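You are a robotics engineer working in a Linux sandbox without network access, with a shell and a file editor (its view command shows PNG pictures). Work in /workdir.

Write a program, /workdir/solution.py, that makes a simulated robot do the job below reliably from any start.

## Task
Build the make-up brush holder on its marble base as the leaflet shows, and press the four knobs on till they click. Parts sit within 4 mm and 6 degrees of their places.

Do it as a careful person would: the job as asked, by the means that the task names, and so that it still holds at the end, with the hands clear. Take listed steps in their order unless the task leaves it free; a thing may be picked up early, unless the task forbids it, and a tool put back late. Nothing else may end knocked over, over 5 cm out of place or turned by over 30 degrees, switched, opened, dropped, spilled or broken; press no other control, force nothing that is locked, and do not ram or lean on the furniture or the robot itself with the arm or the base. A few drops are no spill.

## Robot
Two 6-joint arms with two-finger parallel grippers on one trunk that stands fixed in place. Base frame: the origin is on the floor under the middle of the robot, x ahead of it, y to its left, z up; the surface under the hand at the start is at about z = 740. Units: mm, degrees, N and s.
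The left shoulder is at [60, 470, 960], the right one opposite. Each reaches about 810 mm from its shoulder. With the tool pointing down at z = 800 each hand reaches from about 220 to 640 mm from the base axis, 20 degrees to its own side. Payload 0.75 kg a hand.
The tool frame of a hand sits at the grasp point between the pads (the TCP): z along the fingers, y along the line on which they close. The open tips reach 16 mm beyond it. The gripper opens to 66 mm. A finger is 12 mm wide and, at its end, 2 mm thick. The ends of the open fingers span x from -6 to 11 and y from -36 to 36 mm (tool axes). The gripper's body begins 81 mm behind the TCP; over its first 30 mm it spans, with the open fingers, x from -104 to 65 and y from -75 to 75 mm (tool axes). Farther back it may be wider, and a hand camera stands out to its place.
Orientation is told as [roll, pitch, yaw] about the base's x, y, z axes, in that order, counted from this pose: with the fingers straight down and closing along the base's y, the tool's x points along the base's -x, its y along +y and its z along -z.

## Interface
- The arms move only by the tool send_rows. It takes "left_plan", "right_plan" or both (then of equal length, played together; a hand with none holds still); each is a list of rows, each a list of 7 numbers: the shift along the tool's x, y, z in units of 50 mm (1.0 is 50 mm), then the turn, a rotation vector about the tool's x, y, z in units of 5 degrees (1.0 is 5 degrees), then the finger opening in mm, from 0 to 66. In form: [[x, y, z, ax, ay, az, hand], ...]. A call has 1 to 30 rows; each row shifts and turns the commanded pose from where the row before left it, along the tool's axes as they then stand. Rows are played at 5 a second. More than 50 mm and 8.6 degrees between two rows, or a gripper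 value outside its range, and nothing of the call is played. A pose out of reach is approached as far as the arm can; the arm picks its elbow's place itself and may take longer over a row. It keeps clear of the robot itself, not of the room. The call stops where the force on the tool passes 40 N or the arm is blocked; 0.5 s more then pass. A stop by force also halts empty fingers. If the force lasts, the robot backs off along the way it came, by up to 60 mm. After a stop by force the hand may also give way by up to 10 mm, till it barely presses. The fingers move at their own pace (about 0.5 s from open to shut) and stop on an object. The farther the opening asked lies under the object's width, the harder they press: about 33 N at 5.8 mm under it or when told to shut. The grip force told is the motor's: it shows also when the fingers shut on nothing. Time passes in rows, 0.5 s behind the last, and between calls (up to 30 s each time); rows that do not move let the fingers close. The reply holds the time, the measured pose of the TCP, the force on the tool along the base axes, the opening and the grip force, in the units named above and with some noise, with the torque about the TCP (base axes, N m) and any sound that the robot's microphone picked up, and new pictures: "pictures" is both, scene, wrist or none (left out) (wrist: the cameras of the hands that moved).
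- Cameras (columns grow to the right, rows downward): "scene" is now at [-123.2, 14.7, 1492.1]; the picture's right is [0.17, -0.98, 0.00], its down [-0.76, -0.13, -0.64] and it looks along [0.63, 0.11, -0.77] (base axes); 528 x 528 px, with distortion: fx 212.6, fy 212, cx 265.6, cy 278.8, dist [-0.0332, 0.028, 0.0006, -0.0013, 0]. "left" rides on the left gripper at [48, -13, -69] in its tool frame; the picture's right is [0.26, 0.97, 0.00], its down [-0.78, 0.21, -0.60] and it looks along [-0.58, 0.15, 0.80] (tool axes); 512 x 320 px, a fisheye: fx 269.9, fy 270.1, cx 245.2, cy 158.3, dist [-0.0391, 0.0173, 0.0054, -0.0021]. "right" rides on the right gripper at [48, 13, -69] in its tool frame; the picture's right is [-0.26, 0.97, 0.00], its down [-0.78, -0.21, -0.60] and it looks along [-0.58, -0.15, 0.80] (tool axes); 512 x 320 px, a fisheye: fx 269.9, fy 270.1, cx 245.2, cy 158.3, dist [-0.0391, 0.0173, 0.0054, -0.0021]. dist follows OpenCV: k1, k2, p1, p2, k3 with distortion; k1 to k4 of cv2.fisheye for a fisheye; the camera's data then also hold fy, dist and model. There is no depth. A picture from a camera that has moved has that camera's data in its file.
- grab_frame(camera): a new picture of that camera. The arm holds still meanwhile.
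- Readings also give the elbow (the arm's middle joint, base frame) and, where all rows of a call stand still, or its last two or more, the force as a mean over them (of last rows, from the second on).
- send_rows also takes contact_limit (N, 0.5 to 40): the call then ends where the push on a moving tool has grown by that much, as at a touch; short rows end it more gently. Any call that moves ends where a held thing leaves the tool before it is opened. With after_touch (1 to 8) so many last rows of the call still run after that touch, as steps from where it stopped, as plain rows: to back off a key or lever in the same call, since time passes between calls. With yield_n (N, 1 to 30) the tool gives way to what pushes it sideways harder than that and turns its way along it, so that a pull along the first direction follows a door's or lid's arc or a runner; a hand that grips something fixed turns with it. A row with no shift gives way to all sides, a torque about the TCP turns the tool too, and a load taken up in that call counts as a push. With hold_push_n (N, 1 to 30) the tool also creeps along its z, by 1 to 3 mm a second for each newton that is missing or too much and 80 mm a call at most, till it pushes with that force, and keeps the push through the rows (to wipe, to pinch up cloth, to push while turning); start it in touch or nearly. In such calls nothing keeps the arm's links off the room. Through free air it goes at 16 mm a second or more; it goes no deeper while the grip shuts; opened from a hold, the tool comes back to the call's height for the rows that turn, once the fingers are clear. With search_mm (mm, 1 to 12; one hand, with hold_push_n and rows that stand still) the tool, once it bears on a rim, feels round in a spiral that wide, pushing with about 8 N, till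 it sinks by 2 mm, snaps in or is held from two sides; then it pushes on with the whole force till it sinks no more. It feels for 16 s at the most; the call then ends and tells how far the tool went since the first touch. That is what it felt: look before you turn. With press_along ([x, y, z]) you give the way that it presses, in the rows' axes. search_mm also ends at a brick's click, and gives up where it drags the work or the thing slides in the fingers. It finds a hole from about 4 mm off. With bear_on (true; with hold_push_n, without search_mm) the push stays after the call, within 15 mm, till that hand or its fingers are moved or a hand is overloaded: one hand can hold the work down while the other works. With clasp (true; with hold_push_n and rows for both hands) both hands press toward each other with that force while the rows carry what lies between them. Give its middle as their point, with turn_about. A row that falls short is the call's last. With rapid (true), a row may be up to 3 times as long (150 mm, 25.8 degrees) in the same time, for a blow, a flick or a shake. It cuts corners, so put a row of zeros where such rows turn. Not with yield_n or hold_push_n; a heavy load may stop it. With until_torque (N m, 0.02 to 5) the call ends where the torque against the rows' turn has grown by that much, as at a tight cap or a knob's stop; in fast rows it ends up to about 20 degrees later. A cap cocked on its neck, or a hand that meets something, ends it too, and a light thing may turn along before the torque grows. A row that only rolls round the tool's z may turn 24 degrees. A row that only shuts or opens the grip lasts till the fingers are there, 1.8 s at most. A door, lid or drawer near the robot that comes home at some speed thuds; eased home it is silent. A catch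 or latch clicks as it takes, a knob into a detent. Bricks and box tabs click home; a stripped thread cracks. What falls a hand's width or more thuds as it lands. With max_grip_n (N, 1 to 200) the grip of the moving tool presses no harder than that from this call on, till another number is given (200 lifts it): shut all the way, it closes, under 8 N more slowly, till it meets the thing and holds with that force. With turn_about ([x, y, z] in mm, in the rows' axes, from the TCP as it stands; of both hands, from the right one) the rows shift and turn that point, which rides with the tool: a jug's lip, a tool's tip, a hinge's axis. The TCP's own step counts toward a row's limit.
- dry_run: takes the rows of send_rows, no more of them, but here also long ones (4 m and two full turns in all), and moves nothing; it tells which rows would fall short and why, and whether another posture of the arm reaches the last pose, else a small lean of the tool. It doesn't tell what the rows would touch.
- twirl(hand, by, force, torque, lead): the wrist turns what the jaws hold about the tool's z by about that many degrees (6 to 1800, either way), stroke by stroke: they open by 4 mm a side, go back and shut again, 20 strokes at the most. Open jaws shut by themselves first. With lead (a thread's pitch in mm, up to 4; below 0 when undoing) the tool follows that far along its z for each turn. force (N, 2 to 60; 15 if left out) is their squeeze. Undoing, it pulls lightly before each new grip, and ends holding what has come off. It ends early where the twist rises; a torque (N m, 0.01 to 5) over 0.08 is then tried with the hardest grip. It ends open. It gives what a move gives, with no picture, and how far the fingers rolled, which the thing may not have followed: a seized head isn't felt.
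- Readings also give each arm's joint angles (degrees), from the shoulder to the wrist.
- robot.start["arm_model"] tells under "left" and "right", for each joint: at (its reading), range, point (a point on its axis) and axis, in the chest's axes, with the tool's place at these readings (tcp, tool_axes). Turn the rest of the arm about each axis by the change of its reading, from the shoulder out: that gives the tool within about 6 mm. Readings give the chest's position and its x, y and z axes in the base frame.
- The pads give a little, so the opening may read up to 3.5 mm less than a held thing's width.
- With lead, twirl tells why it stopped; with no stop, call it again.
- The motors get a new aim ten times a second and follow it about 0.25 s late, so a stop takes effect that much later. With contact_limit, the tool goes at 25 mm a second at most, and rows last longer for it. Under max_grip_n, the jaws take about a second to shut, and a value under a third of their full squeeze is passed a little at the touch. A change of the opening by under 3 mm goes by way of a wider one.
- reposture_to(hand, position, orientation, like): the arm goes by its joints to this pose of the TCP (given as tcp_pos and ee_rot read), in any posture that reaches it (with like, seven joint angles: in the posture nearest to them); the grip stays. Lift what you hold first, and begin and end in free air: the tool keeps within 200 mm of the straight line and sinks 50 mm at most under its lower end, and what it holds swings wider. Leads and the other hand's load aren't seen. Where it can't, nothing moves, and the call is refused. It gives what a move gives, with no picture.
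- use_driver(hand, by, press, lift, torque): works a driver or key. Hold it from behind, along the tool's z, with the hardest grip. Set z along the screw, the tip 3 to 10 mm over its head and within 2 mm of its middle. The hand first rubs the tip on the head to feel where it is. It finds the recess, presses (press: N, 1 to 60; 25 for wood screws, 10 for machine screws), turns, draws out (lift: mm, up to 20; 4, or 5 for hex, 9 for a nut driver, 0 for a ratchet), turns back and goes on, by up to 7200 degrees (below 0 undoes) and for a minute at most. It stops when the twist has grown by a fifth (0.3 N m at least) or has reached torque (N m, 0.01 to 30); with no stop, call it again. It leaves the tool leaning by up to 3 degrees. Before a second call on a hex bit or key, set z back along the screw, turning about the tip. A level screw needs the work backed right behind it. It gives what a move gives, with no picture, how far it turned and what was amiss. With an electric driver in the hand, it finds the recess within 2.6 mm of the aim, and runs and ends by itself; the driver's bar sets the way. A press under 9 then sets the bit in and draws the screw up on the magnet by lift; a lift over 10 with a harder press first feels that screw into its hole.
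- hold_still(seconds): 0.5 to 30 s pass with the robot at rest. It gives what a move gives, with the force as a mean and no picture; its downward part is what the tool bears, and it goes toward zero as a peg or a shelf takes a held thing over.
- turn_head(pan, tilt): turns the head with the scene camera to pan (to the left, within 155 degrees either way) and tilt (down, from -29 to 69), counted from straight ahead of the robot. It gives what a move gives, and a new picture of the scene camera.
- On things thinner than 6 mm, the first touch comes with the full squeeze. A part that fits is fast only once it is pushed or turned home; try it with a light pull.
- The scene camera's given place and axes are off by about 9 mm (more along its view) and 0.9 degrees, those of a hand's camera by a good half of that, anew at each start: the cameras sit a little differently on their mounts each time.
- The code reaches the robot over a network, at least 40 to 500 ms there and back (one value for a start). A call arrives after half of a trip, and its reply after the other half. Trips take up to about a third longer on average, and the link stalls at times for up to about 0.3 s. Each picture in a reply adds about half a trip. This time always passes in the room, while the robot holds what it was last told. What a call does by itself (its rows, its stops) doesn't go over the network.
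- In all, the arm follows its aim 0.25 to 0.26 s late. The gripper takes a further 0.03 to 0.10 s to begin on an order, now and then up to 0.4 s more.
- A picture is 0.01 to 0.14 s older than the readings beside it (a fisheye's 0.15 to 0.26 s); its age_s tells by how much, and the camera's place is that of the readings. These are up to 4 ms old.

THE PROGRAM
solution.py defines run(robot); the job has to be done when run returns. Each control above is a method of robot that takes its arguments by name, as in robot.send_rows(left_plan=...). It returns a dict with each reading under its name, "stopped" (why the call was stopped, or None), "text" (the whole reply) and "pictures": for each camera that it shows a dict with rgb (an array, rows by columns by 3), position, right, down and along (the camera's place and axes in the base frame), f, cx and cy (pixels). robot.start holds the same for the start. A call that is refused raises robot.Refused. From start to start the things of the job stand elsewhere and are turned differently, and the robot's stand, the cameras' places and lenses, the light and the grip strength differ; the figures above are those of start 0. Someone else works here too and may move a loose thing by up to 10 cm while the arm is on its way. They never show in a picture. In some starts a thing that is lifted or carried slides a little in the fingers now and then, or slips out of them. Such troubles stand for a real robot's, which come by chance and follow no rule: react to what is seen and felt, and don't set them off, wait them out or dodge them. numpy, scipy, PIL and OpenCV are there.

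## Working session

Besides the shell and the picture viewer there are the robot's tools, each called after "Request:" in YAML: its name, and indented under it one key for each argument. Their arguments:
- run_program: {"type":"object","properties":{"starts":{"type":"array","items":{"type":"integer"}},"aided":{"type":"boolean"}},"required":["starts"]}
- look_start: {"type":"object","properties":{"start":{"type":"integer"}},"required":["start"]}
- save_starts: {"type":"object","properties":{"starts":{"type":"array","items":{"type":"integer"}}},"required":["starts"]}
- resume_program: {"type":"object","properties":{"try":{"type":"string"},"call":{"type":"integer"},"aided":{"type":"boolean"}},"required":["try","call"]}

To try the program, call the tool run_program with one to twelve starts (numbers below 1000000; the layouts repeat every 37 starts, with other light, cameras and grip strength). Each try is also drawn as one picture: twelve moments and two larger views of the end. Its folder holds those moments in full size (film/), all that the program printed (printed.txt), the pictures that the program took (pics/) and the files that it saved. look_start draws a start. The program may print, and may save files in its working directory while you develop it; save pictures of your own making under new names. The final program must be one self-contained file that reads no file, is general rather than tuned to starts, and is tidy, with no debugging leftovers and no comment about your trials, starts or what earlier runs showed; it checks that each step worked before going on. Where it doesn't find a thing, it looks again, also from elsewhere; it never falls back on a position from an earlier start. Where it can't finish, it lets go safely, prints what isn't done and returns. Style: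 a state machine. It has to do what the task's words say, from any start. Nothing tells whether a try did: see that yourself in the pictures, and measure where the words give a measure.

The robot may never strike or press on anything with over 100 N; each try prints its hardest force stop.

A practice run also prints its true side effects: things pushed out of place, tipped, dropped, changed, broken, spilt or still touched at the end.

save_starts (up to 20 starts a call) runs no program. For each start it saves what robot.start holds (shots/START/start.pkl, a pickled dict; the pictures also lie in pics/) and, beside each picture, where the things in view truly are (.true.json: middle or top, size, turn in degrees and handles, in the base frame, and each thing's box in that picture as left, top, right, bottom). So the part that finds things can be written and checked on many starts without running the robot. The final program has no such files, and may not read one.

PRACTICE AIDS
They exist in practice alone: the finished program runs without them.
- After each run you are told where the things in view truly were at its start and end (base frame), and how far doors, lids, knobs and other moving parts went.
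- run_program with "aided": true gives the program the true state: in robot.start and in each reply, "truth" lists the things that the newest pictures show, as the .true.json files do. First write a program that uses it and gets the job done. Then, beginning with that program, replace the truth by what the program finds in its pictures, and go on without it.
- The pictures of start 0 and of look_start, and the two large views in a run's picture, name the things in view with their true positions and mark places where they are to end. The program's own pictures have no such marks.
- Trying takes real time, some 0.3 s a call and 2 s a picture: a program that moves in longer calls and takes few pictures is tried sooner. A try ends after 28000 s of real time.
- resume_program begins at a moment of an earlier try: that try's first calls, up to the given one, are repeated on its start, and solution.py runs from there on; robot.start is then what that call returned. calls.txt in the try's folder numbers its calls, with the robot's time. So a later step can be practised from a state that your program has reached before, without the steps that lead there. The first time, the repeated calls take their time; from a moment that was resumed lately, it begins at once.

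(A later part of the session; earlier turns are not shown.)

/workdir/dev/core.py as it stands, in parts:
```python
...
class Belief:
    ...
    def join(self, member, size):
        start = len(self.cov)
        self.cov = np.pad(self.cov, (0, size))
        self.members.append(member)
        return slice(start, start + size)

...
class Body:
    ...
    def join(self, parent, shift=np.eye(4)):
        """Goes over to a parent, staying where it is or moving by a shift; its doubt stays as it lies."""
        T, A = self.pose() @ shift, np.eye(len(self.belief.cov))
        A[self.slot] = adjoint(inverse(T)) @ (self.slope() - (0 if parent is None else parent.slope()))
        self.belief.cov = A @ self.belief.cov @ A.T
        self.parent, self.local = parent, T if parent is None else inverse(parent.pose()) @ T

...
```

Request:
run_program:
  starts: [1110,1111,1112,1113,1114,1115,1116,1117,1118,1119,1120,1121]

```text
start 1110: the program ran to its end; ended at 797 s after 558 calls; force stops 0; side effects: none; picture: runs/038_start1110/film.png
truly, at the start (base frame, mm): marble base middle [515.0, 76.0, 748.0], turned -106.0 degrees; pink pane middle [472.0, 421.0, 795.0], turned -9.0 degrees; pink pane middle [465.0, 381.0, 795.0], turned -9.0 degrees; pink pane middle [459.0, 341.0, 795.0], turned -9.0 degrees; pink pane middle [453.0, 302.0, 795.0], turned -9.0 degrees; white divider middle [447.0, 263.0, 793.0], turned -9.0 degrees; teal divider middle [441.0, 223.0, 793.0], turned -9.0 degrees; grooved post middle [535.0, -81.0, 808.0], turned -90.0 degrees; grooved post middle [535.0, -137.0, 808.0], turned -90.0 degrees; grooved post middle [535.0, -193.0, 808.0], turned -90.0 degrees; grooved post middle [535.0, -249.0, 808.0], turned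 -90.0 degrees; top frame middle [435.0, -110.0, 764.0], turned -90.0 degrees; pearl knob middle [498.0, -310.0, 749.0], turned 68.0 degrees; pearl knob middle [336.0, 92.0, 749.0], turned -127.0 degrees; pearl knob middle [353.0, -81.0, 749.0], turned -77.0 degrees; pane board middle [456.0, 321.0, 752.0], turned -99.0 degrees
truly, at the end (base frame, mm): marble base middle [376.0, 57.0, 748.0], turned -105.0 degrees; pink pane middle [334.0, 69.0, 799.0], turned -105.0 degrees; pink pane middle [388.0, 100.0, 799.0], turned -15.0 degrees; pink pane middle [365.0, 15.0, 799.0], turned -16.0 degrees; pink pane middle [418.0, 46.0, 799.0], turned -105.0 degrees; white divider middle [377.0, 57.0, 793.0], turned -15.0 degrees; teal divider middle [376.0, 56.0, 793.0], turned 75.0 degrees; grooved post middle [430.0, 88.0, 801.0], turned -15.0 degrees; grooved post middle [345.0, 111.0, 801.0], turned -15.0 degrees; grooved post middle [407.0, 3.0, 801.0], turned -15.0 degrees; grooved post middle [323.0, 26.0, 801.0], turned -15.0 degrees; top frame middle [376.0, 57.0, 844.0], turned -105.0 degrees; pearl knob middle [429.0, 88.0, 856.0], turned 3.0 degrees; pearl knob middle [323.0, 27.0, 856.0], turned -139.0 degrees; pearl knob middle [345.0, 111.0, 856.0], turned 169.0 degrees; pearl knob middle [407.0, 3.0, 856.0], turned -60.0 degrees
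The holder is built.

start 1111: the program ran to its end; ended at 859 s after 576 calls; force stops 0; side effects: none; picture: runs/038_start1111/film.png
truly, at the start (base frame, mm): marble base middle [406.0, 120.0, 748.0], turned 126.0 degrees; pink pane middle [372.0, 460.0, 795.0], turned 8.0 degrees; pink pane middle [377.0, 420.0, 795.0], turned 8.0 degrees; pink pane middle [382.0, 381.0, 795.0], turned 8.0 degrees; pink pane middle [388.0, 341.0, 795.0], turned 8.0 degrees; white divider middle [393.0, 301.0, 793.0], turned 8.0 degrees; teal divider middle [399.0, 262.0, 793.0], turned 8.0 degrees; grooved post middle [490.0, -28.0, 808.0], turned -89.0 degrees; grooved post middle [490.0, -84.0, 808.0], turned -89.0 degrees; grooved post middle [491.0, -140.0, 808.0], turned -89.0 degrees; grooved post middle [491.0, -196.0, 808.0], turned -89.0 degrees; top frame middle [390.0, -58.0, 764.0], turned -89.0 degrees; pearl knob middle [328.0, -193.0, 758.0], turned 70.0 degrees; pearl knob middle [275.0, -149.0, 749.0], turned -21.0 degrees; pearl knob middle [673.0, -137.0, 749.0], turned -178.0 degrees; post board middle [419.0, -113.0, 751.0], turned -89.0 degrees
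truly, at the end (base frame, mm): marble base middle [301.0, 106.0, 748.0], turned 153.0 degrees; pink pane middle [262.0, 127.0, 799.0], turned -117.0 degrees; pink pane middle [321.0, 145.0, 799.0], turned -27.0 degrees; pink pane middle [281.0, 67.0, 799.0], turned -28.0 degrees; pink pane middle [340.0, 86.0, 799.0], turned -117.0 degrees; white divider middle [301.0, 106.0, 793.0], turned -27.0 degrees; teal divider middle [301.0, 106.0, 793.0], turned 63.0 degrees; grooved post middle [282.0, 165.0, 801.0], turned -27.0 degrees; grooved post middle [360.0, 125.0, 801.0], turned -27.0 degrees; grooved post middle [242.0, 87.0, 801.0], turned -27.0 degrees; grooved post middle [320.0, 47.0, 801.0], turned -117.0 degrees; top frame middle [301.0, 106.0, 844.0], turned -118.0 degrees; pearl knob middle [360.0, 125.0, 856.0], turned 164.0 degrees; pearl knob middle [242.0, 87.0, 856.0], turned -107.0 degrees; pearl knob middle [320.0, 47.0, 856.0], turned 178.0 degrees; pearl knob middle [282.0, 165.0, 856.0], turned -164.0 degrees
The holder is built.

start 1112: the program ran to its end; ended at 1055 s after 593 calls; force stops 0; side effects: none; picture: runs/038_start1112/film.png
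truly, at the start (base frame, mm): marble base middle [420.0, 141.0, 748.0], turned -92.0 degrees; pink pane middle [445.0, 455.0, 795.0], turned -10.0 degrees; pink pane middle [438.0, 416.0, 795.0], turned -10.0 degrees; pink pane middle [431.0, 376.0, 795.0], turned -10.0 degrees; pink pane middle [424.0, 337.0, 795.0], turned -10.0 degrees; white divider middle [417.0, 298.0, 793.0], turned -10.0 degrees; teal divider middle [410.0, 258.0, 793.0], turned -10.0 degrees; grooved post middle [462.0, -23.0, 808.0], turned -86.0 degrees; grooved post middle [466.0, -78.0, 808.0], turned -86.0 degrees; grooved post middle [469.0, -134.0, 808.0], turned -86.0 degrees; grooved post middle [473.0, -190.0, 808.0], turned -86.0 degrees; top frame middle [364.0, -58.0, 764.0], turned -86.0 degrees; pearl knob middle [426.0, -303.0, 749.0], turned 77.0 degrees; pearl knob middle [306.0, 69.0, 749.0], turned -50.0 degrees; pearl knob middle [509.0, 79.0, 749.0], turned -179.0 degrees; pearl knob middle [562.0, -6.0, 749.0], turned 84.0 degrees
truly, at the end (base frame, mm): marble base middle [282.0, 93.0, 748.0], turned -92.0 degrees; pink pane middle [283.0, 137.0, 799.0], turned -2.0 degrees; pink pane middle [238.0, 95.0, 799.0], turned -92.0 degrees; pink pane middle [326.0, 91.0, 799.0], turned -92.0 degrees; pink pane middle [280.0, 49.0, 799.0], turned -3.0 degrees; white divider middle [282.0, 92.0, 793.0], turned -92.0 degrees; teal divider middle [282.0, 93.0, 793.0], turned 178.0 degrees; grooved post middle [324.0, 47.0, 801.0], turned -92.0 degrees; grooved post middle [236.0, 50.0, 801.0], turned 88.0 degrees; grooved post middle [327.0, 135.0, 801.0], turned 178.0 degrees; grooved post middle [239.0, 138.0, 801.0], turned -3.0 degrees; top frame middle [281.0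, 93.0, 844.0], turned 178.0 degrees; pearl knob middle [236.0, 50.0, 856.0], turned 144.0 degrees; pearl knob middle [239.0, 138.0, 856.0], turned -39.0 degrees; pearl knob middle [324.0, 47.0, 856.0], turned 109.0 degrees; pearl knob middle [327.0, 135.0, 856.0], turned 113.0 degrees
The holder is built.

start 1113: the program ran to its end; ended at 1158 s after 697 calls; force stops 0; side effects: none; picture: runs/038_start1113/film.png
truly, at the start (base frame, mm): marble base middle [436.0, 72.0, 748.0], turned -49.0 degrees; pink pane middle [431.0, 402.0, 795.0], turned 2.0 degrees; pink pane middle [432.0, 362.0, 795.0], turned 2.0 degrees; pink pane middle [434.0, 322.0, 795.0], turned 2.0 degrees; pink pane middle [435.0, 282.0, 795.0], turned 2.0 degrees; white divider middle [437.0, 242.0, 793.0], turned 2.0 degrees; teal divider middle [438.0, 202.0, 793.0], turned 2.0 degrees; grooved post middle [535.0, -81.0, 808.0], turned -90.0 degrees; grooved post middle [535.0, -137.0, 808.0], turned -90.0 degrees; grooved post middle [535.0, -193.0, 808.0], turned -90.0 degrees; grooved post middle [535.0, -249.0, 808.0], turned -90.0 degrees; top frame middle [435.0, -110.0, 764.0], turned -90.0 degrees; pearl knob middle [294.0, 110.0, 749.0], turned 92.0 degrees; pearl knob middle [447.0, -299.0, 749.0], turned -44.0 degrees; pearl knob middle [650.0, -65.0, 749.0], turned 28.0 degrees; pearl knob middle [573.0, -41.0, 749.0], turned 112.0 degrees
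truly, at the end (base frame, mm): marble base middle [370.0, 54.0, 748.0], turned -21.0 degrees; pink pane middle [329.0, 70.0, 799.0], turned -111.0 degrees; pink pane middle [386.0, 95.0, 799.0], turned -21.0 degrees; pink pane middle [355.0, 12.0, 799.0], turned -22.0 degrees; pink pane middle [411.0, 38.0, 799.0], turned -111.0 degrees; white divider middle [371.0, 53.0, 793.0], turned -21.0 degrees; teal divider middle [370.0, 53.0, 793.0], turned 69.0 degrees; grooved post middle [427.0, 79.0, 801.0], turned -21.0 degrees; grooved post middle [345.0, 111.0, 801.0], turned -21.0 degrees; grooved post middle [395.0, -4.0, 801.0], turned -21.0 degrees; grooved post middle [313.0, 28.0, 801.0], turned -20.0 degrees; top frame middle [370.0, 53.0, 844.0], turned 159.0 degrees; pearl knob middle [395.0, -4.0, 856.0], turned -139.0 degrees; pearl knob middle [314.0, 28.0, 856.0], turned 125.0 degrees; pearl knob middle [427.0, 79.0, 856.0], turned 57.0 degrees; pearl knob middle [345.0, 111.0, 856.0], turned -167.0 degrees
The holder is built.

start 1114: the program ran to its end; ended at 1049 s after 567 calls; force stops 0; side effects: none; picture: runs/038_start1114/film.png
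truly, at the start (base frame, mm): marble base middle [401.0, 61.0, 748.0], turned 67.0 degrees; pink pane middle [306.0, 412.0, 795.0], turned 6.0 degrees; pink pane middle [310.0, 372.0, 795.0], turned 6.0 degrees; pink pane middle [314.0, 332.0, 795.0], turned 6.0 degrees; pink pane middle [318.0, 292.0, 795.0], turned 6.0 degrees; white divider middle [322.0, 253.0, 793.0], turned 6.0 degrees; teal divider middle [326.0, 213.0, 793.0], turned 6.0 degrees; grooved post middle [431.0, -88.0, 808.0], turned -91.0 degrees; grooved post middle [429.0, -144.0, 808.0], turned -91.0 degrees; grooved post middle [428.0, -200.0, 808.0], turned -91.0 degrees; grooved post middle [427.0, -256.0, 808.0], turned -91.0 degrees; top frame middle [330.0, -115.0, 764.0], turned -91.0 degrees; pearl knob middle [292.0, -223.0, 758.0], turned 46.0 degrees; pearl knob middle [520.0, -169.0, 749.0], turned -92.0 degrees; pearl knob middle [510.0, 60.0, 749.0], turned -124.0 degrees; pearl knob middle [588.0, -194.0, 749.0], turned 72.0 degrees
truly, at the end (base frame, mm): marble base middle [339.0, 70.0, 748.0], turned 67.0 degrees; pink pane middle [299.0, 87.0, 799.0], turned -113.0 degrees; pink pane middle [357.0, 110.0, 799.0], turned -23.0 degrees; pink pane middle [322.0, 29.0, 799.0], turned -24.0 degrees; pink pane middle [380.0, 52.0, 799.0], turned -113.0 degrees; white divider middle [339.0, 69.0, 793.0], turned -23.0 degrees; teal divider middle [339.0, 70.0, 793.0], turned 67.0 degrees; grooved post middle [397.0, 92.0, 801.0], turned -23.0 degrees; grooved post middle [316.0, 127.0, 801.0], turned -23.0 degrees; grooved post middle [362.0, 11.0, 801.0], turned 67.0 degrees; grooved post middle [281.0, 46.0, 801.0], turned -113.0 degrees; top frame middle [338.0, 69.0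, 844.0], turned 67.0 degrees; pearl knob middle [397.0, 92.0, 856.0], turned 3.0 degrees; pearl knob middle [281.0, 46.0, 856.0], turned -55.0 degrees; pearl knob middle [362.0, 11.0, 856.0], turned -77.0 degrees; pearl knob middle [316.0, 128.0, 856.0], turned 52.0 degrees
The holder is built.

start 1115: the program ran to its end; ended at 813 s after 560 calls; force stops 0; side effects: none; picture: runs/038_start1115/film.png
truly, at the start (base frame, mm): marble base middle [350.0, 122.0, 748.0], turned 35.0 degrees; pink pane middle [482.0, 454.0, 795.0], turned 2.0 degrees; pink pane middle [484.0, 414.0, 795.0], turned 2.0 degrees; pink pane middle [486.0, 375.0, 795.0], turned 2.0 degrees; pink pane middle [487.0, 335.0, 795.0], turned 2.0 degrees; white divider middle [489.0, 295.0, 793.0], turned 2.0 degrees; teal divider middle [491.0, 255.0, 793.0], turned 2.0 degrees; grooved post middle [535.0, -31.0, 808.0], turned -90.0 degrees; grooved post middle [535.0, -87.0, 808.0], turned -90.0 degrees; grooved post middle [535.0, -143.0, 808.0], turned -90.0 degrees; grooved post middle [535.0, -199.0, 808.0], turned -90.0 degrees; top frame middle [435.0, -60.0, 764.0], turned -90.0 degrees; pearl knob middle [615.0, -181.0, 749.0], turned -158.0 degrees; pearl knob middle [484.0, -307.0, 749.0], turned -168.0 degrees; pearl knob middle [598.0, -4.0, 749.0], turned -140.0 degrees; pane board middle [487.0, 353.0, 752.0], turned -88.0 degrees
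truly, at the end (base frame, mm): marble base middle [317.0, 63.0, 748.0], turned 36.0 degrees; pink pane middle [292.0, 99.0, 799.0], turned -145.0 degrees; pink pane middle [353.0, 88.0, 799.0], turned -55.0 degrees; pink pane middle [281.0, 37.0, 799.0], turned -55.0 degrees; pink pane middle [343.0, 27.0, 799.0], turned -145.0 degrees; white divider middle [317.0, 62.0, 793.0], turned -54.0 degrees; teal divider middle [317.0, 62.0, 793.0], turned 36.0 degrees; grooved post middle [328.0, 124.0, 801.0], turned -55.0 degrees; grooved post middle [379.0, 53.0, 801.0], turned -54.0 degrees; grooved post middle [256.0, 73.0, 801.0], turned -54.0 degrees; grooved post middle [307.0, 1.0, 801.0], turned -145.0 degrees; top frame middle [317.0, 63.0, 844.0], turned -54.0 degrees; pearl knob middle [328.0, 124.0, 856.0], turned -133.0 degrees; pearl knob middle [256.0, 73.0, 856.0], turned -163.0 degrees; pearl knob middle [307.0, 1.0, 856.0], turned -113.0 degrees; pearl knob middle [379.0, 53.0, 856.0], turned 80.0 degrees
The holder is built.

start 1116: the program ran to its end; ended at 1002 s after 627 calls; force stops 0; side effects: none; picture: runs/038_start1116/film.png
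truly, at the start (base frame, mm): marble base middle [395.0, 82.0, 748.0], turned -111.0 degrees; pink pane middle [336.0, 413.0, 795.0], turned -1.0 degrees; pink pane middle [335.0, 373.0, 795.0], turned -1.0 degrees; pink pane middle [334.0, 333.0, 795.0], turned -1.0 degrees; pink pane middle [333.0, 293.0, 795.0], turned -1.0 degrees; white divider middle [333.0, 253.0, 793.0], turned -1.0 degrees; teal divider middle [332.0, 213.0, 793.0], turned -1.0 degrees; grooved post middle [435.0, -81.0, 808.0], turned -90.0 degrees; grooved post middle [435.0, -137.0, 808.0], turned -90.0 degrees; grooved post middle [435.0, -193.0, 808.0], turned -90.0 degrees; grooved post middle [435.0, -249.0, 808.0], turned -90.0 degrees; top frame middle [335.0, -110.0, 764.0], turned -90.0 degrees; pearl knob middle [530.0, -165.0, 749.0], turned -141.0 degrees; pearl knob middle [409.0, -28.0, 749.0], turned 76.0 degrees; pearl knob middle [263.0, 30.0, 749.0], turned -19.0 degrees; pearl knob middle [280.0, -234.0, 758.0], turned -79.0 degrees
truly, at the end (base frame, mm): marble base middle [388.0, 99.0, 748.0], turned -109.0 degrees; pink pane middle [347.0, 113.0, 799.0], turned -108.0 degrees; pink pane middle [402.0, 141.0, 799.0], turned -19.0 degrees; pink pane middle [374.0, 57.0, 799.0], turned -18.0 degrees; pink pane middle [430.0, 85.0, 799.0], turned -109.0 degrees; white divider middle [388.0, 99.0, 793.0], turned -19.0 degrees; teal divider middle [388.0, 99.0, 793.0], turned 72.0 degrees; grooved post middle [444.0, 127.0, 801.0], turned -19.0 degrees; grooved post middle [360.0, 155.0, 801.0], turned 71.0 degrees; grooved post middle [416.0, 44.0, 801.0], turned -19.0 degrees; grooved post middle [332.0, 72.0, 801.0], turned -19.0 degrees; top frame middle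 [388.0, 99.0, 844.0], turned -19.0 degrees; pearl knob middle [360.0, 155.0, 856.0], turned -159.0 degrees; pearl knob middle [416.0, 44.0, 856.0], turned 157.0 degrees; pearl knob middle [332.0, 72.0, 856.0], turned 142.0 degrees; pearl knob middle [444.0, 127.0, 856.0], turned -157.0 degrees
The holder is built.

start 1117: the program ran to its end; ended at 1029 s after 557 calls; force stops 0; side effects: none; picture: runs/038_start1117/film.png
truly, at the start (base frame, mm): marble base middle [480.0, 83.0, 748.0], turned -170.0 degrees; pink pane middle [376.0, 409.0, 795.0], turned 2.0 degrees; pink pane middle [377.0, 369.0, 795.0], turned 2.0 degrees; pink pane middle [378.0, 329.0, 795.0], turned 2.0 degrees; pink pane middle [380.0, 289.0, 795.0], turned 2.0 degrees; white divider middle [381.0, 249.0, 793.0], turned 2.0 degrees; teal divider middle [382.0, 209.0, 793.0], turned 2.0 degrees; grooved post middle [435.0, -81.0, 808.0], turned -90.0 degrees; grooved post middle [435.0, -137.0, 808.0], turned -90.0 degrees; grooved post middle [435.0, -193.0, 808.0], turned -90.0 degrees; grooved post middle [435.0, -249.0, 808.0], turned -90.0 degrees; top frame middle [335.0, -110.0, 764.0], turned -90.0 degrees; pearl knob middle [510.0, -446.0, 749.0], turned 60.0 degrees; pearl knob middle [573.0, -162.0, 749.0], turned 0.0 degrees; pearl knob middle [559.0, -209.0, 749.0], turned -137.0 degrees; pearl knob middle [373.0, -18.0, 749.0], turned 43.0 degrees
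truly, at the end (base frame, mm): marble base middle [296.0, 102.0, 748.0], turned 165.0 degrees; pink pane middle [254.0, 114.0, 799.0], turned -105.0 degrees; pink pane middle [308.0, 145.0, 799.0], turned -15.0 degrees; pink pane middle [285.0, 60.0, 799.0], turned -16.0 degrees; pink pane middle [338.0, 91.0, 799.0], turned -105.0 degrees; white divider middle [296.0, 102.0, 793.0], turned -15.0 degrees; teal divider middle [295.0, 102.0, 793.0], turned 75.0 degrees; grooved post middle [350.0, 133.0, 801.0], turned -15.0 degrees; grooved post middle [265.0, 156.0, 801.0], turned -15.0 degrees; grooved post middle [326.0, 48.0, 801.0], turned -15.0 degrees; grooved post middle [242.0, 71.0, 801.0], turned -105.0 degrees; top frame middle [295.0, 102.0, 844.0], turned 75.0 degrees; pearl knob middle [326.0, 48.0, 856.0], turned 104.0 degrees; pearl knob middle [350.0, 133.0, 856.0], turned 84.0 degrees; pearl knob middle [242.0, 71.0, 856.0], turned -93.0 degrees; pearl knob middle [265.0, 156.0, 856.0], turned 87.0 degrees
The holder is built.

start 1118: the program ran to its end; ended at 1004 s after 554 calls; force stops 0; side effects: none; picture: runs/038_start1118/film.png
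truly, at the start (base frame, mm): marble base middle [401.0, 81.0, 748.0], turned 76.0 degrees; pink pane middle [461.0, 405.0, 795.0], turned 4.0 degrees; pink pane middle [464.0, 365.0, 795.0], turned 4.0 degrees; pink pane middle [467.0, 326.0, 795.0], turned 4.0 degrees; pink pane middle [470.0, 286.0, 795.0], turned 4.0 degrees; white divider middle [473.0, 246.0, 793.0], turned 4.0 degrees; teal divider middle [476.0, 206.0, 793.0], turned 4.0 degrees; grooved post middle [534.0, -72.0, 808.0], turned -91.0 degrees; grooved post middle [533.0, -128.0, 808.0], turned -91.0 degrees; grooved post middle [532.0, -184.0, 808.0], turned -91.0 degrees; grooved post middle [531.0, -240.0, 808.0], turned -91.0 degrees; top frame middle [434.0, -99.0, 764.0], turned -91.0 degrees; pearl knob middle [513.0, -298.0, 749.0], turned 84.0 degrees; pearl knob middle [294.0, 63.0, 749.0], turned 154.0 degrees; pearl knob middle [355.0, -297.0, 749.0], turned -130.0 degrees; pearl knob middle [555.0, 81.0, 749.0], turned -121.0 degrees
truly, at the end (base frame, mm): marble base middle [363.0, 58.0, 748.0], turned 77.0 degrees; pink pane middle [321.0, 69.0, 799.0], turned -103.0 degrees; pink pane middle [374.0, 101.0, 799.0], turned -14.0 degrees; pink pane middle [354.0, 15.0, 799.0], turned -14.0 degrees; pink pane middle [406.0, 48.0, 799.0], turned -103.0 degrees; white divider middle [363.0, 58.0, 793.0], turned -13.0 degrees; teal divider middle [363.0, 58.0, 793.0], turned 77.0 degrees; grooved post middle [417.0, 91.0, 801.0], turned -13.0 degrees; grooved post middle [331.0, 111.0, 801.0], turned -13.0 degrees; grooved post middle [396.0, 5.0, 801.0], turned -13.0 degrees; grooved post middle [311.0, 26.0, 801.0], turned -104.0 degrees; top frame middle [363.0, 58.0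, 844.0], turned -104.0 degrees; pearl knob middle [311.0, 26.0, 856.0], turned 136.0 degrees; pearl knob middle [417.0, 91.0, 856.0], turned -149.0 degrees; pearl knob middle [331.0, 111.0, 856.0], turned 166.0 degrees; pearl knob middle [396.0, 5.0, 856.0], turned -65.0 degrees
The holder is built.

start 1119: the program ran to its end; ended at 838 s after 569 calls; force stops 0; side effects: none; picture: runs/038_start1119/film.png
truly, at the start (base frame, mm): marble base middle [372.0, 122.0, 748.0], turned -29.0 degrees; pink pane middle [551.0, 457.0, 795.0], turned -7.0 degrees; pink pane middle [545.0, 417.0, 795.0], turned -7.0 degrees; pink pane middle [540.0, 377.0, 795.0], turned -7.0 degrees; pink pane middle [535.0, 338.0, 795.0], turned -7.0 degrees; white divider middle [530.0, 298.0, 793.0], turned -7.0 degrees; teal divider middle [525.0, 259.0, 793.0], turned -7.0 degrees; grooved post middle [585.0, -31.0, 808.0], turned -90.0 degrees; grooved post middle [585.0, -87.0, 808.0], turned -90.0 degrees; grooved post middle [585.0, -143.0, 808.0], turned -90.0 degrees; grooved post middle [585.0, -199.0, 808.0], turned -90.0 degrees; top frame middle [485.0, -60.0, 764.0], turned -90.0 degrees; pearl knob middle [659.0, 123.0, 749.0], turned 69.0 degrees; pearl knob middle [607.0, 2.0, 758.0], turned 94.0 degrees; pearl knob middle [615.0, -331.0, 749.0], turned -100.0 degrees; post board middle [513.0, -115.0, 751.0], turned -90.0 degrees
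truly, at the end (base frame, mm): marble base middle [357.0, 86.0, 748.0], turned -26.0 degrees; pink pane middle [318.0, 106.0, 799.0], turned -117.0 degrees; pink pane middle [377.0, 125.0, 799.0], turned -27.0 degrees; pink pane middle [337.0, 46.0, 799.0], turned -27.0 degrees; pink pane middle [397.0, 67.0, 799.0], turned -116.0 degrees; white divider middle [358.0, 86.0, 793.0], turned -26.0 degrees; teal divider middle [357.0, 86.0, 793.0], turned 64.0 degrees; grooved post middle [416.0, 106.0, 801.0], turned -27.0 degrees; grooved post middle [337.0, 145.0, 801.0], turned -26.0 degrees; grooved post middle [377.0, 27.0, 801.0], turned -27.0 degrees; grooved post middle [298.0, 66.0, 801.0], turned -27.0 degrees; top frame middle [357.0, 85.0, 844.0], turned -117.0 degrees; pearl knob middle [298.0, 66.0, 856.0], turned 98.0 degrees; pearl knob middle [377.0, 26.0, 856.0], turned 111.0 degrees; pearl knob middle [416.0, 106.0, 856.0], turned 98.0 degrees; pearl knob middle [337.0, 145.0, 856.0], turned -116.0 degrees
The holder is built.

start 1120: the program ran to its end; ended at 902 s after 555 calls; force stops 0; side effects: none; picture: runs/038_start1120/film.png
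truly, at the start (base frame, mm): marble base middle [380.0, 77.0, 748.0], turned 158.0 degrees; pink pane middle [396.0, 409.0, 795.0], turned 12.0 degrees; pink pane middle [405.0, 370.0, 795.0], turned 12.0 degrees; pink pane middle [413.0, 331.0, 795.0], turned 12.0 degrees; pink pane middle [421.0, 292.0, 795.0], turned 12.0 degrees; white divider middle [429.0, 253.0, 793.0], turned 12.0 degrees; teal divider middle [437.0, 214.0, 793.0], turned 12.0 degrees; grooved post middle [538.0, -79.0, 808.0], turned -90.0 degrees; grooved post middle [538.0, -135.0, 808.0], turned -90.0 degrees; grooved post middle [538.0, -191.0, 808.0], turned -90.0 degrees; grooved post middle [539.0, -247.0, 808.0], turned -90.0 degrees; top frame middle [438.0, -108.0, 764.0], turned -90.0 degrees; pearl knob middle [353.0, -273.0, 749.0], turned 170.0 degrees; pearl knob middle [523.0, -277.0, 758.0], turned -178.0 degrees; pearl knob middle [283.0, -135.0, 749.0], turned -16.0 degrees; pane board middle [417.0, 310.0, 752.0], turned -78.0 degrees
truly, at the end (base frame, mm): marble base middle [379.0, 76.0, 748.0], turned 158.0 degrees; pink pane middle [339.0, 94.0, 799.0], turned -112.0 degrees; pink pane middle [396.0, 117.0, 799.0], turned -22.0 degrees; pink pane middle [363.0, 36.0, 799.0], turned -22.0 degrees; pink pane middle [420.0, 60.0, 799.0], turned -112.0 degrees; white divider middle [380.0, 76.0, 793.0], turned -22.0 degrees; teal divider middle [380.0, 76.0, 793.0], turned 68.0 degrees; grooved post middle [437.0, 100.0, 801.0], turned -23.0 degrees; grooved post middle [356.0, 134.0, 801.0], turned -23.0 degrees; grooved post middle [403.0, 19.0, 801.0], turned -22.0 degrees; grooved post middle [322.0, 52.0, 801.0], turned -22.0 degrees; top frame middle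 [380.0, 77.0, 844.0], turned -112.0 degrees; pearl knob middle [403.0, 19.0, 856.0], turned -131.0 degrees; pearl knob middle [437.0, 100.0, 856.0], turned 171.0 degrees; pearl knob middle [356.0, 134.0, 856.0], turned 160.0 degrees; pearl knob middle [322.0, 52.0, 856.0], turned -137.0 degrees
The holder is built.

start 1121: the program ran to its end; ended at 928 s after 581 calls; force stops 0; side effects: none; picture: runs/038_start1121/film.png
truly, at the start (base frame, mm): marble base middle [511.0, 82.0, 748.0], turned 22.0 degrees; pink pane middle [444.0, 412.0, 795.0], turned 3.0 degrees; pink pane middle [446.0, 372.0, 795.0], turned 3.0 degrees; pink pane middle [448.0, 332.0, 795.0], turned 3.0 degrees; pink pane middle [451.0, 292.0, 795.0], turned 3.0 degrees; white divider middle [453.0, 252.0, 793.0], turned 3.0 degrees; teal divider middle [455.0, 212.0, 793.0], turned 3.0 degrees; grooved post middle [535.0, -81.0, 808.0], turned -90.0 degrees; grooved post middle [535.0, -137.0, 808.0], turned -90.0 degrees; grooved post middle [535.0, -193.0, 808.0], turned -90.0 degrees; grooved post middle [535.0, -249.0, 808.0], turned -90.0 degrees; top frame middle [435.0, -110.0, 764.0], turned -90.0 degrees; pearl knob middle [480.0, -340.0, 749.0], turned 171.0 degrees; pearl knob middle [314.0, -58.0, 749.0], turned 106.0 degrees; pane board middle [450.0, 311.0, 752.0], turned -87.0 degrees
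truly, at the end (base frame, mm): marble base middle [326.0, 55.0, 748.0], turned 33.0 degrees; pink pane middle [302.0, 92.0, 799.0], turned -147.0 degrees; pink pane middle [362.0, 79.0, 799.0], turned -57.0 degrees; pink pane middle [288.0, 31.0, 799.0], turned -57.0 degrees; pink pane middle [349.0, 17.0, 799.0], turned -147.0 degrees; white divider middle [326.0, 54.0, 793.0], turned -57.0 degrees; teal divider middle [326.0, 54.0, 793.0], turned -147.0 degrees; grooved post middle [339.0, 116.0, 801.0], turned -57.0 degrees; grooved post middle [387.0, 42.0, 801.0], turned -57.0 degrees; grooved post middle [265.0, 68.0, 801.0], turned -58.0 degrees; grooved post middle [312.0, -6.0, 801.0], turned -147.0 degrees; top frame middle [325.0, 55.0, 844.0], turned -57.0 degrees; pearl knob middle [387.0, 42.0, 856.0], turned -167.0 degrees; pearl knob middle [339.0, 116.0, 856.0], turned 87.0 degrees; pearl knob middle [312.0, -6.0, 856.0], turned -126.0 degrees; pearl knob middle [265.0, 68.0, 856.0], turned 87.0 degrees
The holder is built.
```

```bash
cd /workdir && ls runs/038_start1110 && head -c 600 runs/038_start1110/calls.txt && echo && for d in runs/038_*; do echo "$d snap=$(grep -c -i snap $d/calls.txt) pop=$(grep -c -i 'pop' $d/calls.txt) thud=$(grep -c -i thud $d/calls.txt) stop=$(grep -c -i 'stopped' $d/calls.txt)"; done
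```

```text
calls.txt
film
film.png
pics
printed.txt
solution.py
1 1.4 s reposture_to
2 3.6 s reposture_to
3 3.6 s dry_run
4 4.8 s send_rows
5 6.2 s send_rows
6 7.0 s send_rows
7 8.5 s send_rows
8 9.3 s send_rows
9 10.8 s send_rows
10 11.6 s send_rows
11 12.9 s send_rows
12 13.6 s dry_run
13 16.2 s send_rows
14 17.0 s send_rows
15 17.4 s dry_run
16 20.0 s send_rows
17 20.1 s dry_run
18 21.3 s send_rows
19 22.7 s send_rows
20 23.5 s send_rows
21 24.9 s send_rows
22 25.8 s send_rows
23 27.2 s send_rows
24 28.0 s send_rows
25 29.3 s send_rows
26 29.6 s dry_run
27 32.0 s send_rows
28 32.8 s send_rows
29 33.4 s dry_run
30 34.6 s send_rows
31 35.4 s send_rows
32 
runs/038_start1110 snap=0 pop=0 thud=0 stop=0
runs/038_start1111 snap=0 pop=0 thud=0 stop=0
runs/038_start1112 snap=0 pop=0 thud=0 stop=0
runs/038_start1113 snap=0 pop=0 thud=0 stop=0
runs/038_start1114 snap=0 pop=0 thud=0 stop=0
runs/038_start1115 snap=0 pop=0 thud=0 stop=0
runs/038_start1116 snap=0 pop=0 thud=0 stop=0
runs/038_start1117 snap=0 pop=0 thud=0 stop=0
runs/038_start1118 snap=0 pop=0 thud=0 stop=0
runs/038_start1119 snap=0 pop=0 thud=0 stop=0
runs/038_start1120 snap=0 pop=0 thud=0 stop=0
runs/038_start1121 snap=0 pop=0 thud=0 stop=0
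```

View /workdir/runs/038_start1113/film.png

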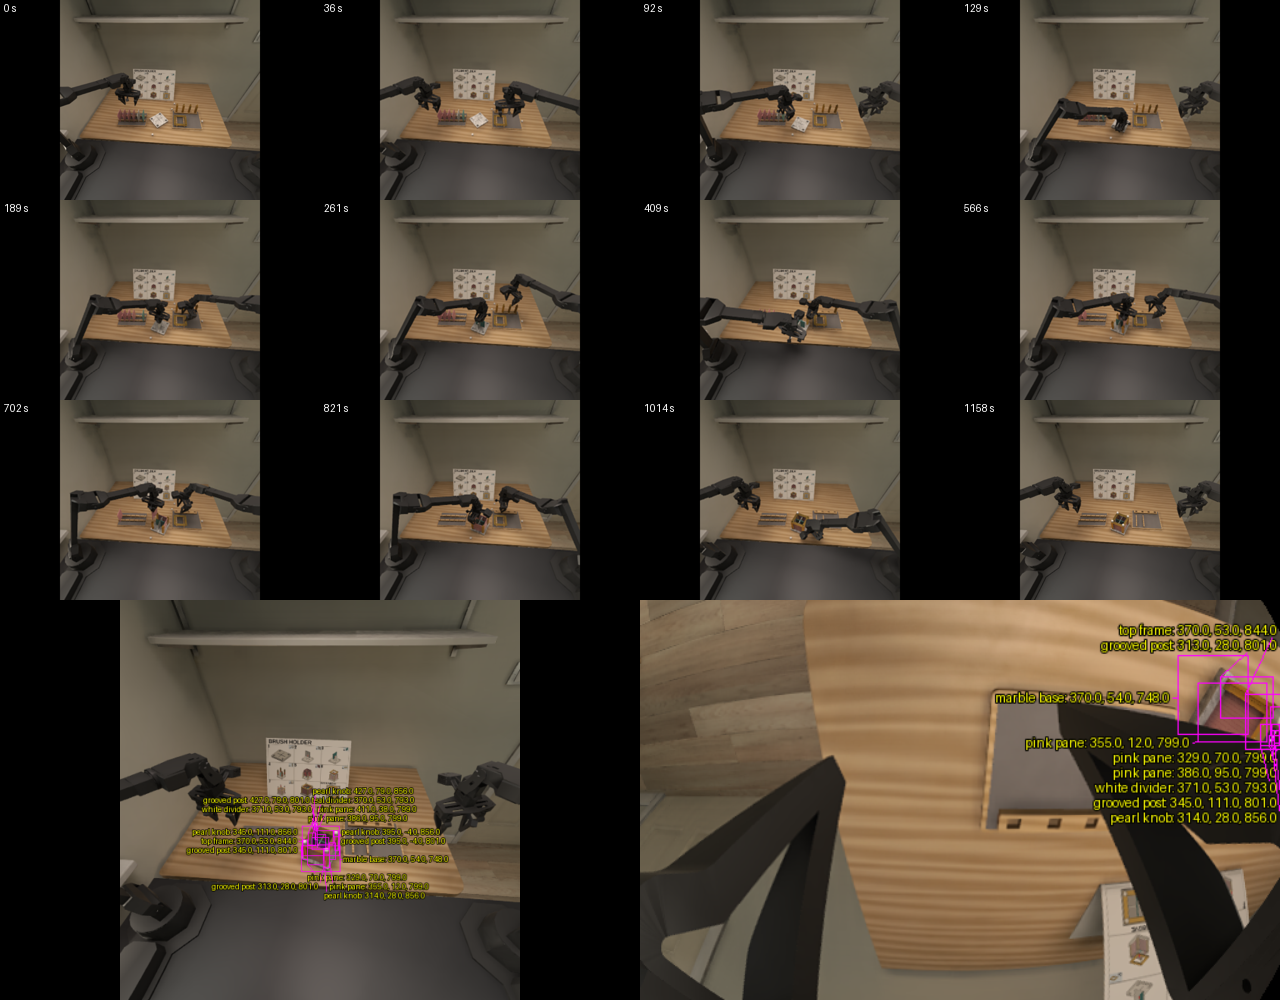

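```bash
cd /workdir && ls runs/038_start1113/pics | head -8; for d in runs/038_*; do echo -n "$d "; ls $d/pics/*.png | wc -l; done; cat tmp/pm.py; cat runs/038_start1113/pics/$(ls runs/038_start1113/pics | grep json | sed -n 20p) | head -c 900
```

```text
000_left.json
000_left.png
000_right.json
000_right.png
000_scene.json
000_scene.png
007_left.json
007_left.png
runs/038_start1110 185
runs/038_start1111 201
runs/038_start1112 192
runs/038_start1113 218
runs/038_start1114 190
runs/038_start1115 187
runs/038_start1116 196
runs/038_start1117 184
runs/038_start1118 184
runs/038_start1119 190
runs/038_start1120 179
runs/038_start1121 193
import sys,cv2,numpy as np
sys.path.insert(0,'/workdir/dev');from mont import mont
run,cols,s=sys.argv[1],int(sys.argv[2]),float(sys.argv[3]);ims=[]
for a in sys.argv[4:]:
    i=cv2.imread(f'/workdir/runs/{run}/pics/{int(a[:-1]):03d}_{"left" if a[-1]=="l" else "right"}.png')[::-1,::-1]
    i=cv2.resize((255*(i/255.)**.8).astype(np.uint8),None,fx=s,fy=s,interpolation=cv2.INTER_CUBIC);cv2.putText(i,a,(3,14),0,0.5,(0,255,255),1);ims.append(i)
mont(ims,cols,'/workdir/tmp/m.jpg')
{"position": [266.5, 166.5, 1039.1], "right": [0.5458, 0.837, -0.04], "down": [0.7281, -0.45, 0.5171], "along": [0.4148, -0.3114, -0.855], "f": 269.9, "cx": 245.2, "cy": 158.3, "fy": 270.1, "dist": [-0.0391, 0.0173, 0.0054, -0.0021], "model": "fisheye", "age_s": 0.174}
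```

```bash
cd /workdir && cat > tmp/trk.py <<'E'
import sys,glob,json,os,re
d=sys.argv[1]
t={int(l.split()[0]):float(l.split()[1]) for l in open(d+'/calls.txt')}
out=[]
for f in sorted(glob.glob(d+'/pics/*.json')):
    n,c=os.path.basename(f)[:-5].split('_')
    out.append(f"{int(n)}{c[0]}")
print(' '.join(out))
E
python tmp/trk.py runs/038_start1113
```

```text
0l 0r 0s 7l 9l 12l 13l 17l 24r 26r 29r 30r 34r 38l 44l 49l 53l 56l 59l 71l 76l 78l 97l 100l 111l 114l 116l 127l 127r 130l 130r 144l 144r 151l 151r 154l 156l 165l 165r 169l 169r 171l 171r 180l 180r 183l 183r 197l 197r 202l 202r 208r 210r 219l 219r 228l 228r 233l 233r 237r 239r 248l 248r 256l 256r 262l 262r 265r 267r 277l 277r 285l 285r 291l 291r 294r 296r 307l 307r 319l 319r 325l 325r 328l 330l 338l 338r 342l 342r 348l 348r 357l 357r 363l 363r 368l 368r 371l 373l 382l 382r 385l 385r 389l 389r 394l 394r 395l 395r 406l 406r 407l 407r 420l 420r 421l 421r 424l 424r 436l 436r 437l 437r 450l 450r 455l 455r 461l 461r 464l 466l 477l 477r 480l 480r 484l 484r 493l 493r 494l 494r 504l 504r 510l 510r 515l 515r 518l 520l 529l 529r 533l 533r 538l 538r 547l 547r 552l 552r 557l 557r 562r 564r 573l 573r 576l 576r 582l 582r 588l 588r 593r 596r 598r 607l 607r 610l 610r 618l 618r 623l 623r 626r 631r 634r 637r 642r 644r 665r 668r 677l 677r 680l 680r 684l 684r 689l 689r 694l 696l 706l 706r 710l 710r 714l 714r 719l 719r 722r 724r 736l 736r 739l 739r 747l 747r 752l 752r
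```

```bash
cd /workdir && python tmp/pm.py 038_start1113 4 0.62 382l 385l 389l 394l 406l 420l 436l 450l 382r 385r 389r 394r 406r 420r 436r 450r 455l 461l 484l 493l 626r 634r 644r 665r
```

```text
(no output)
```

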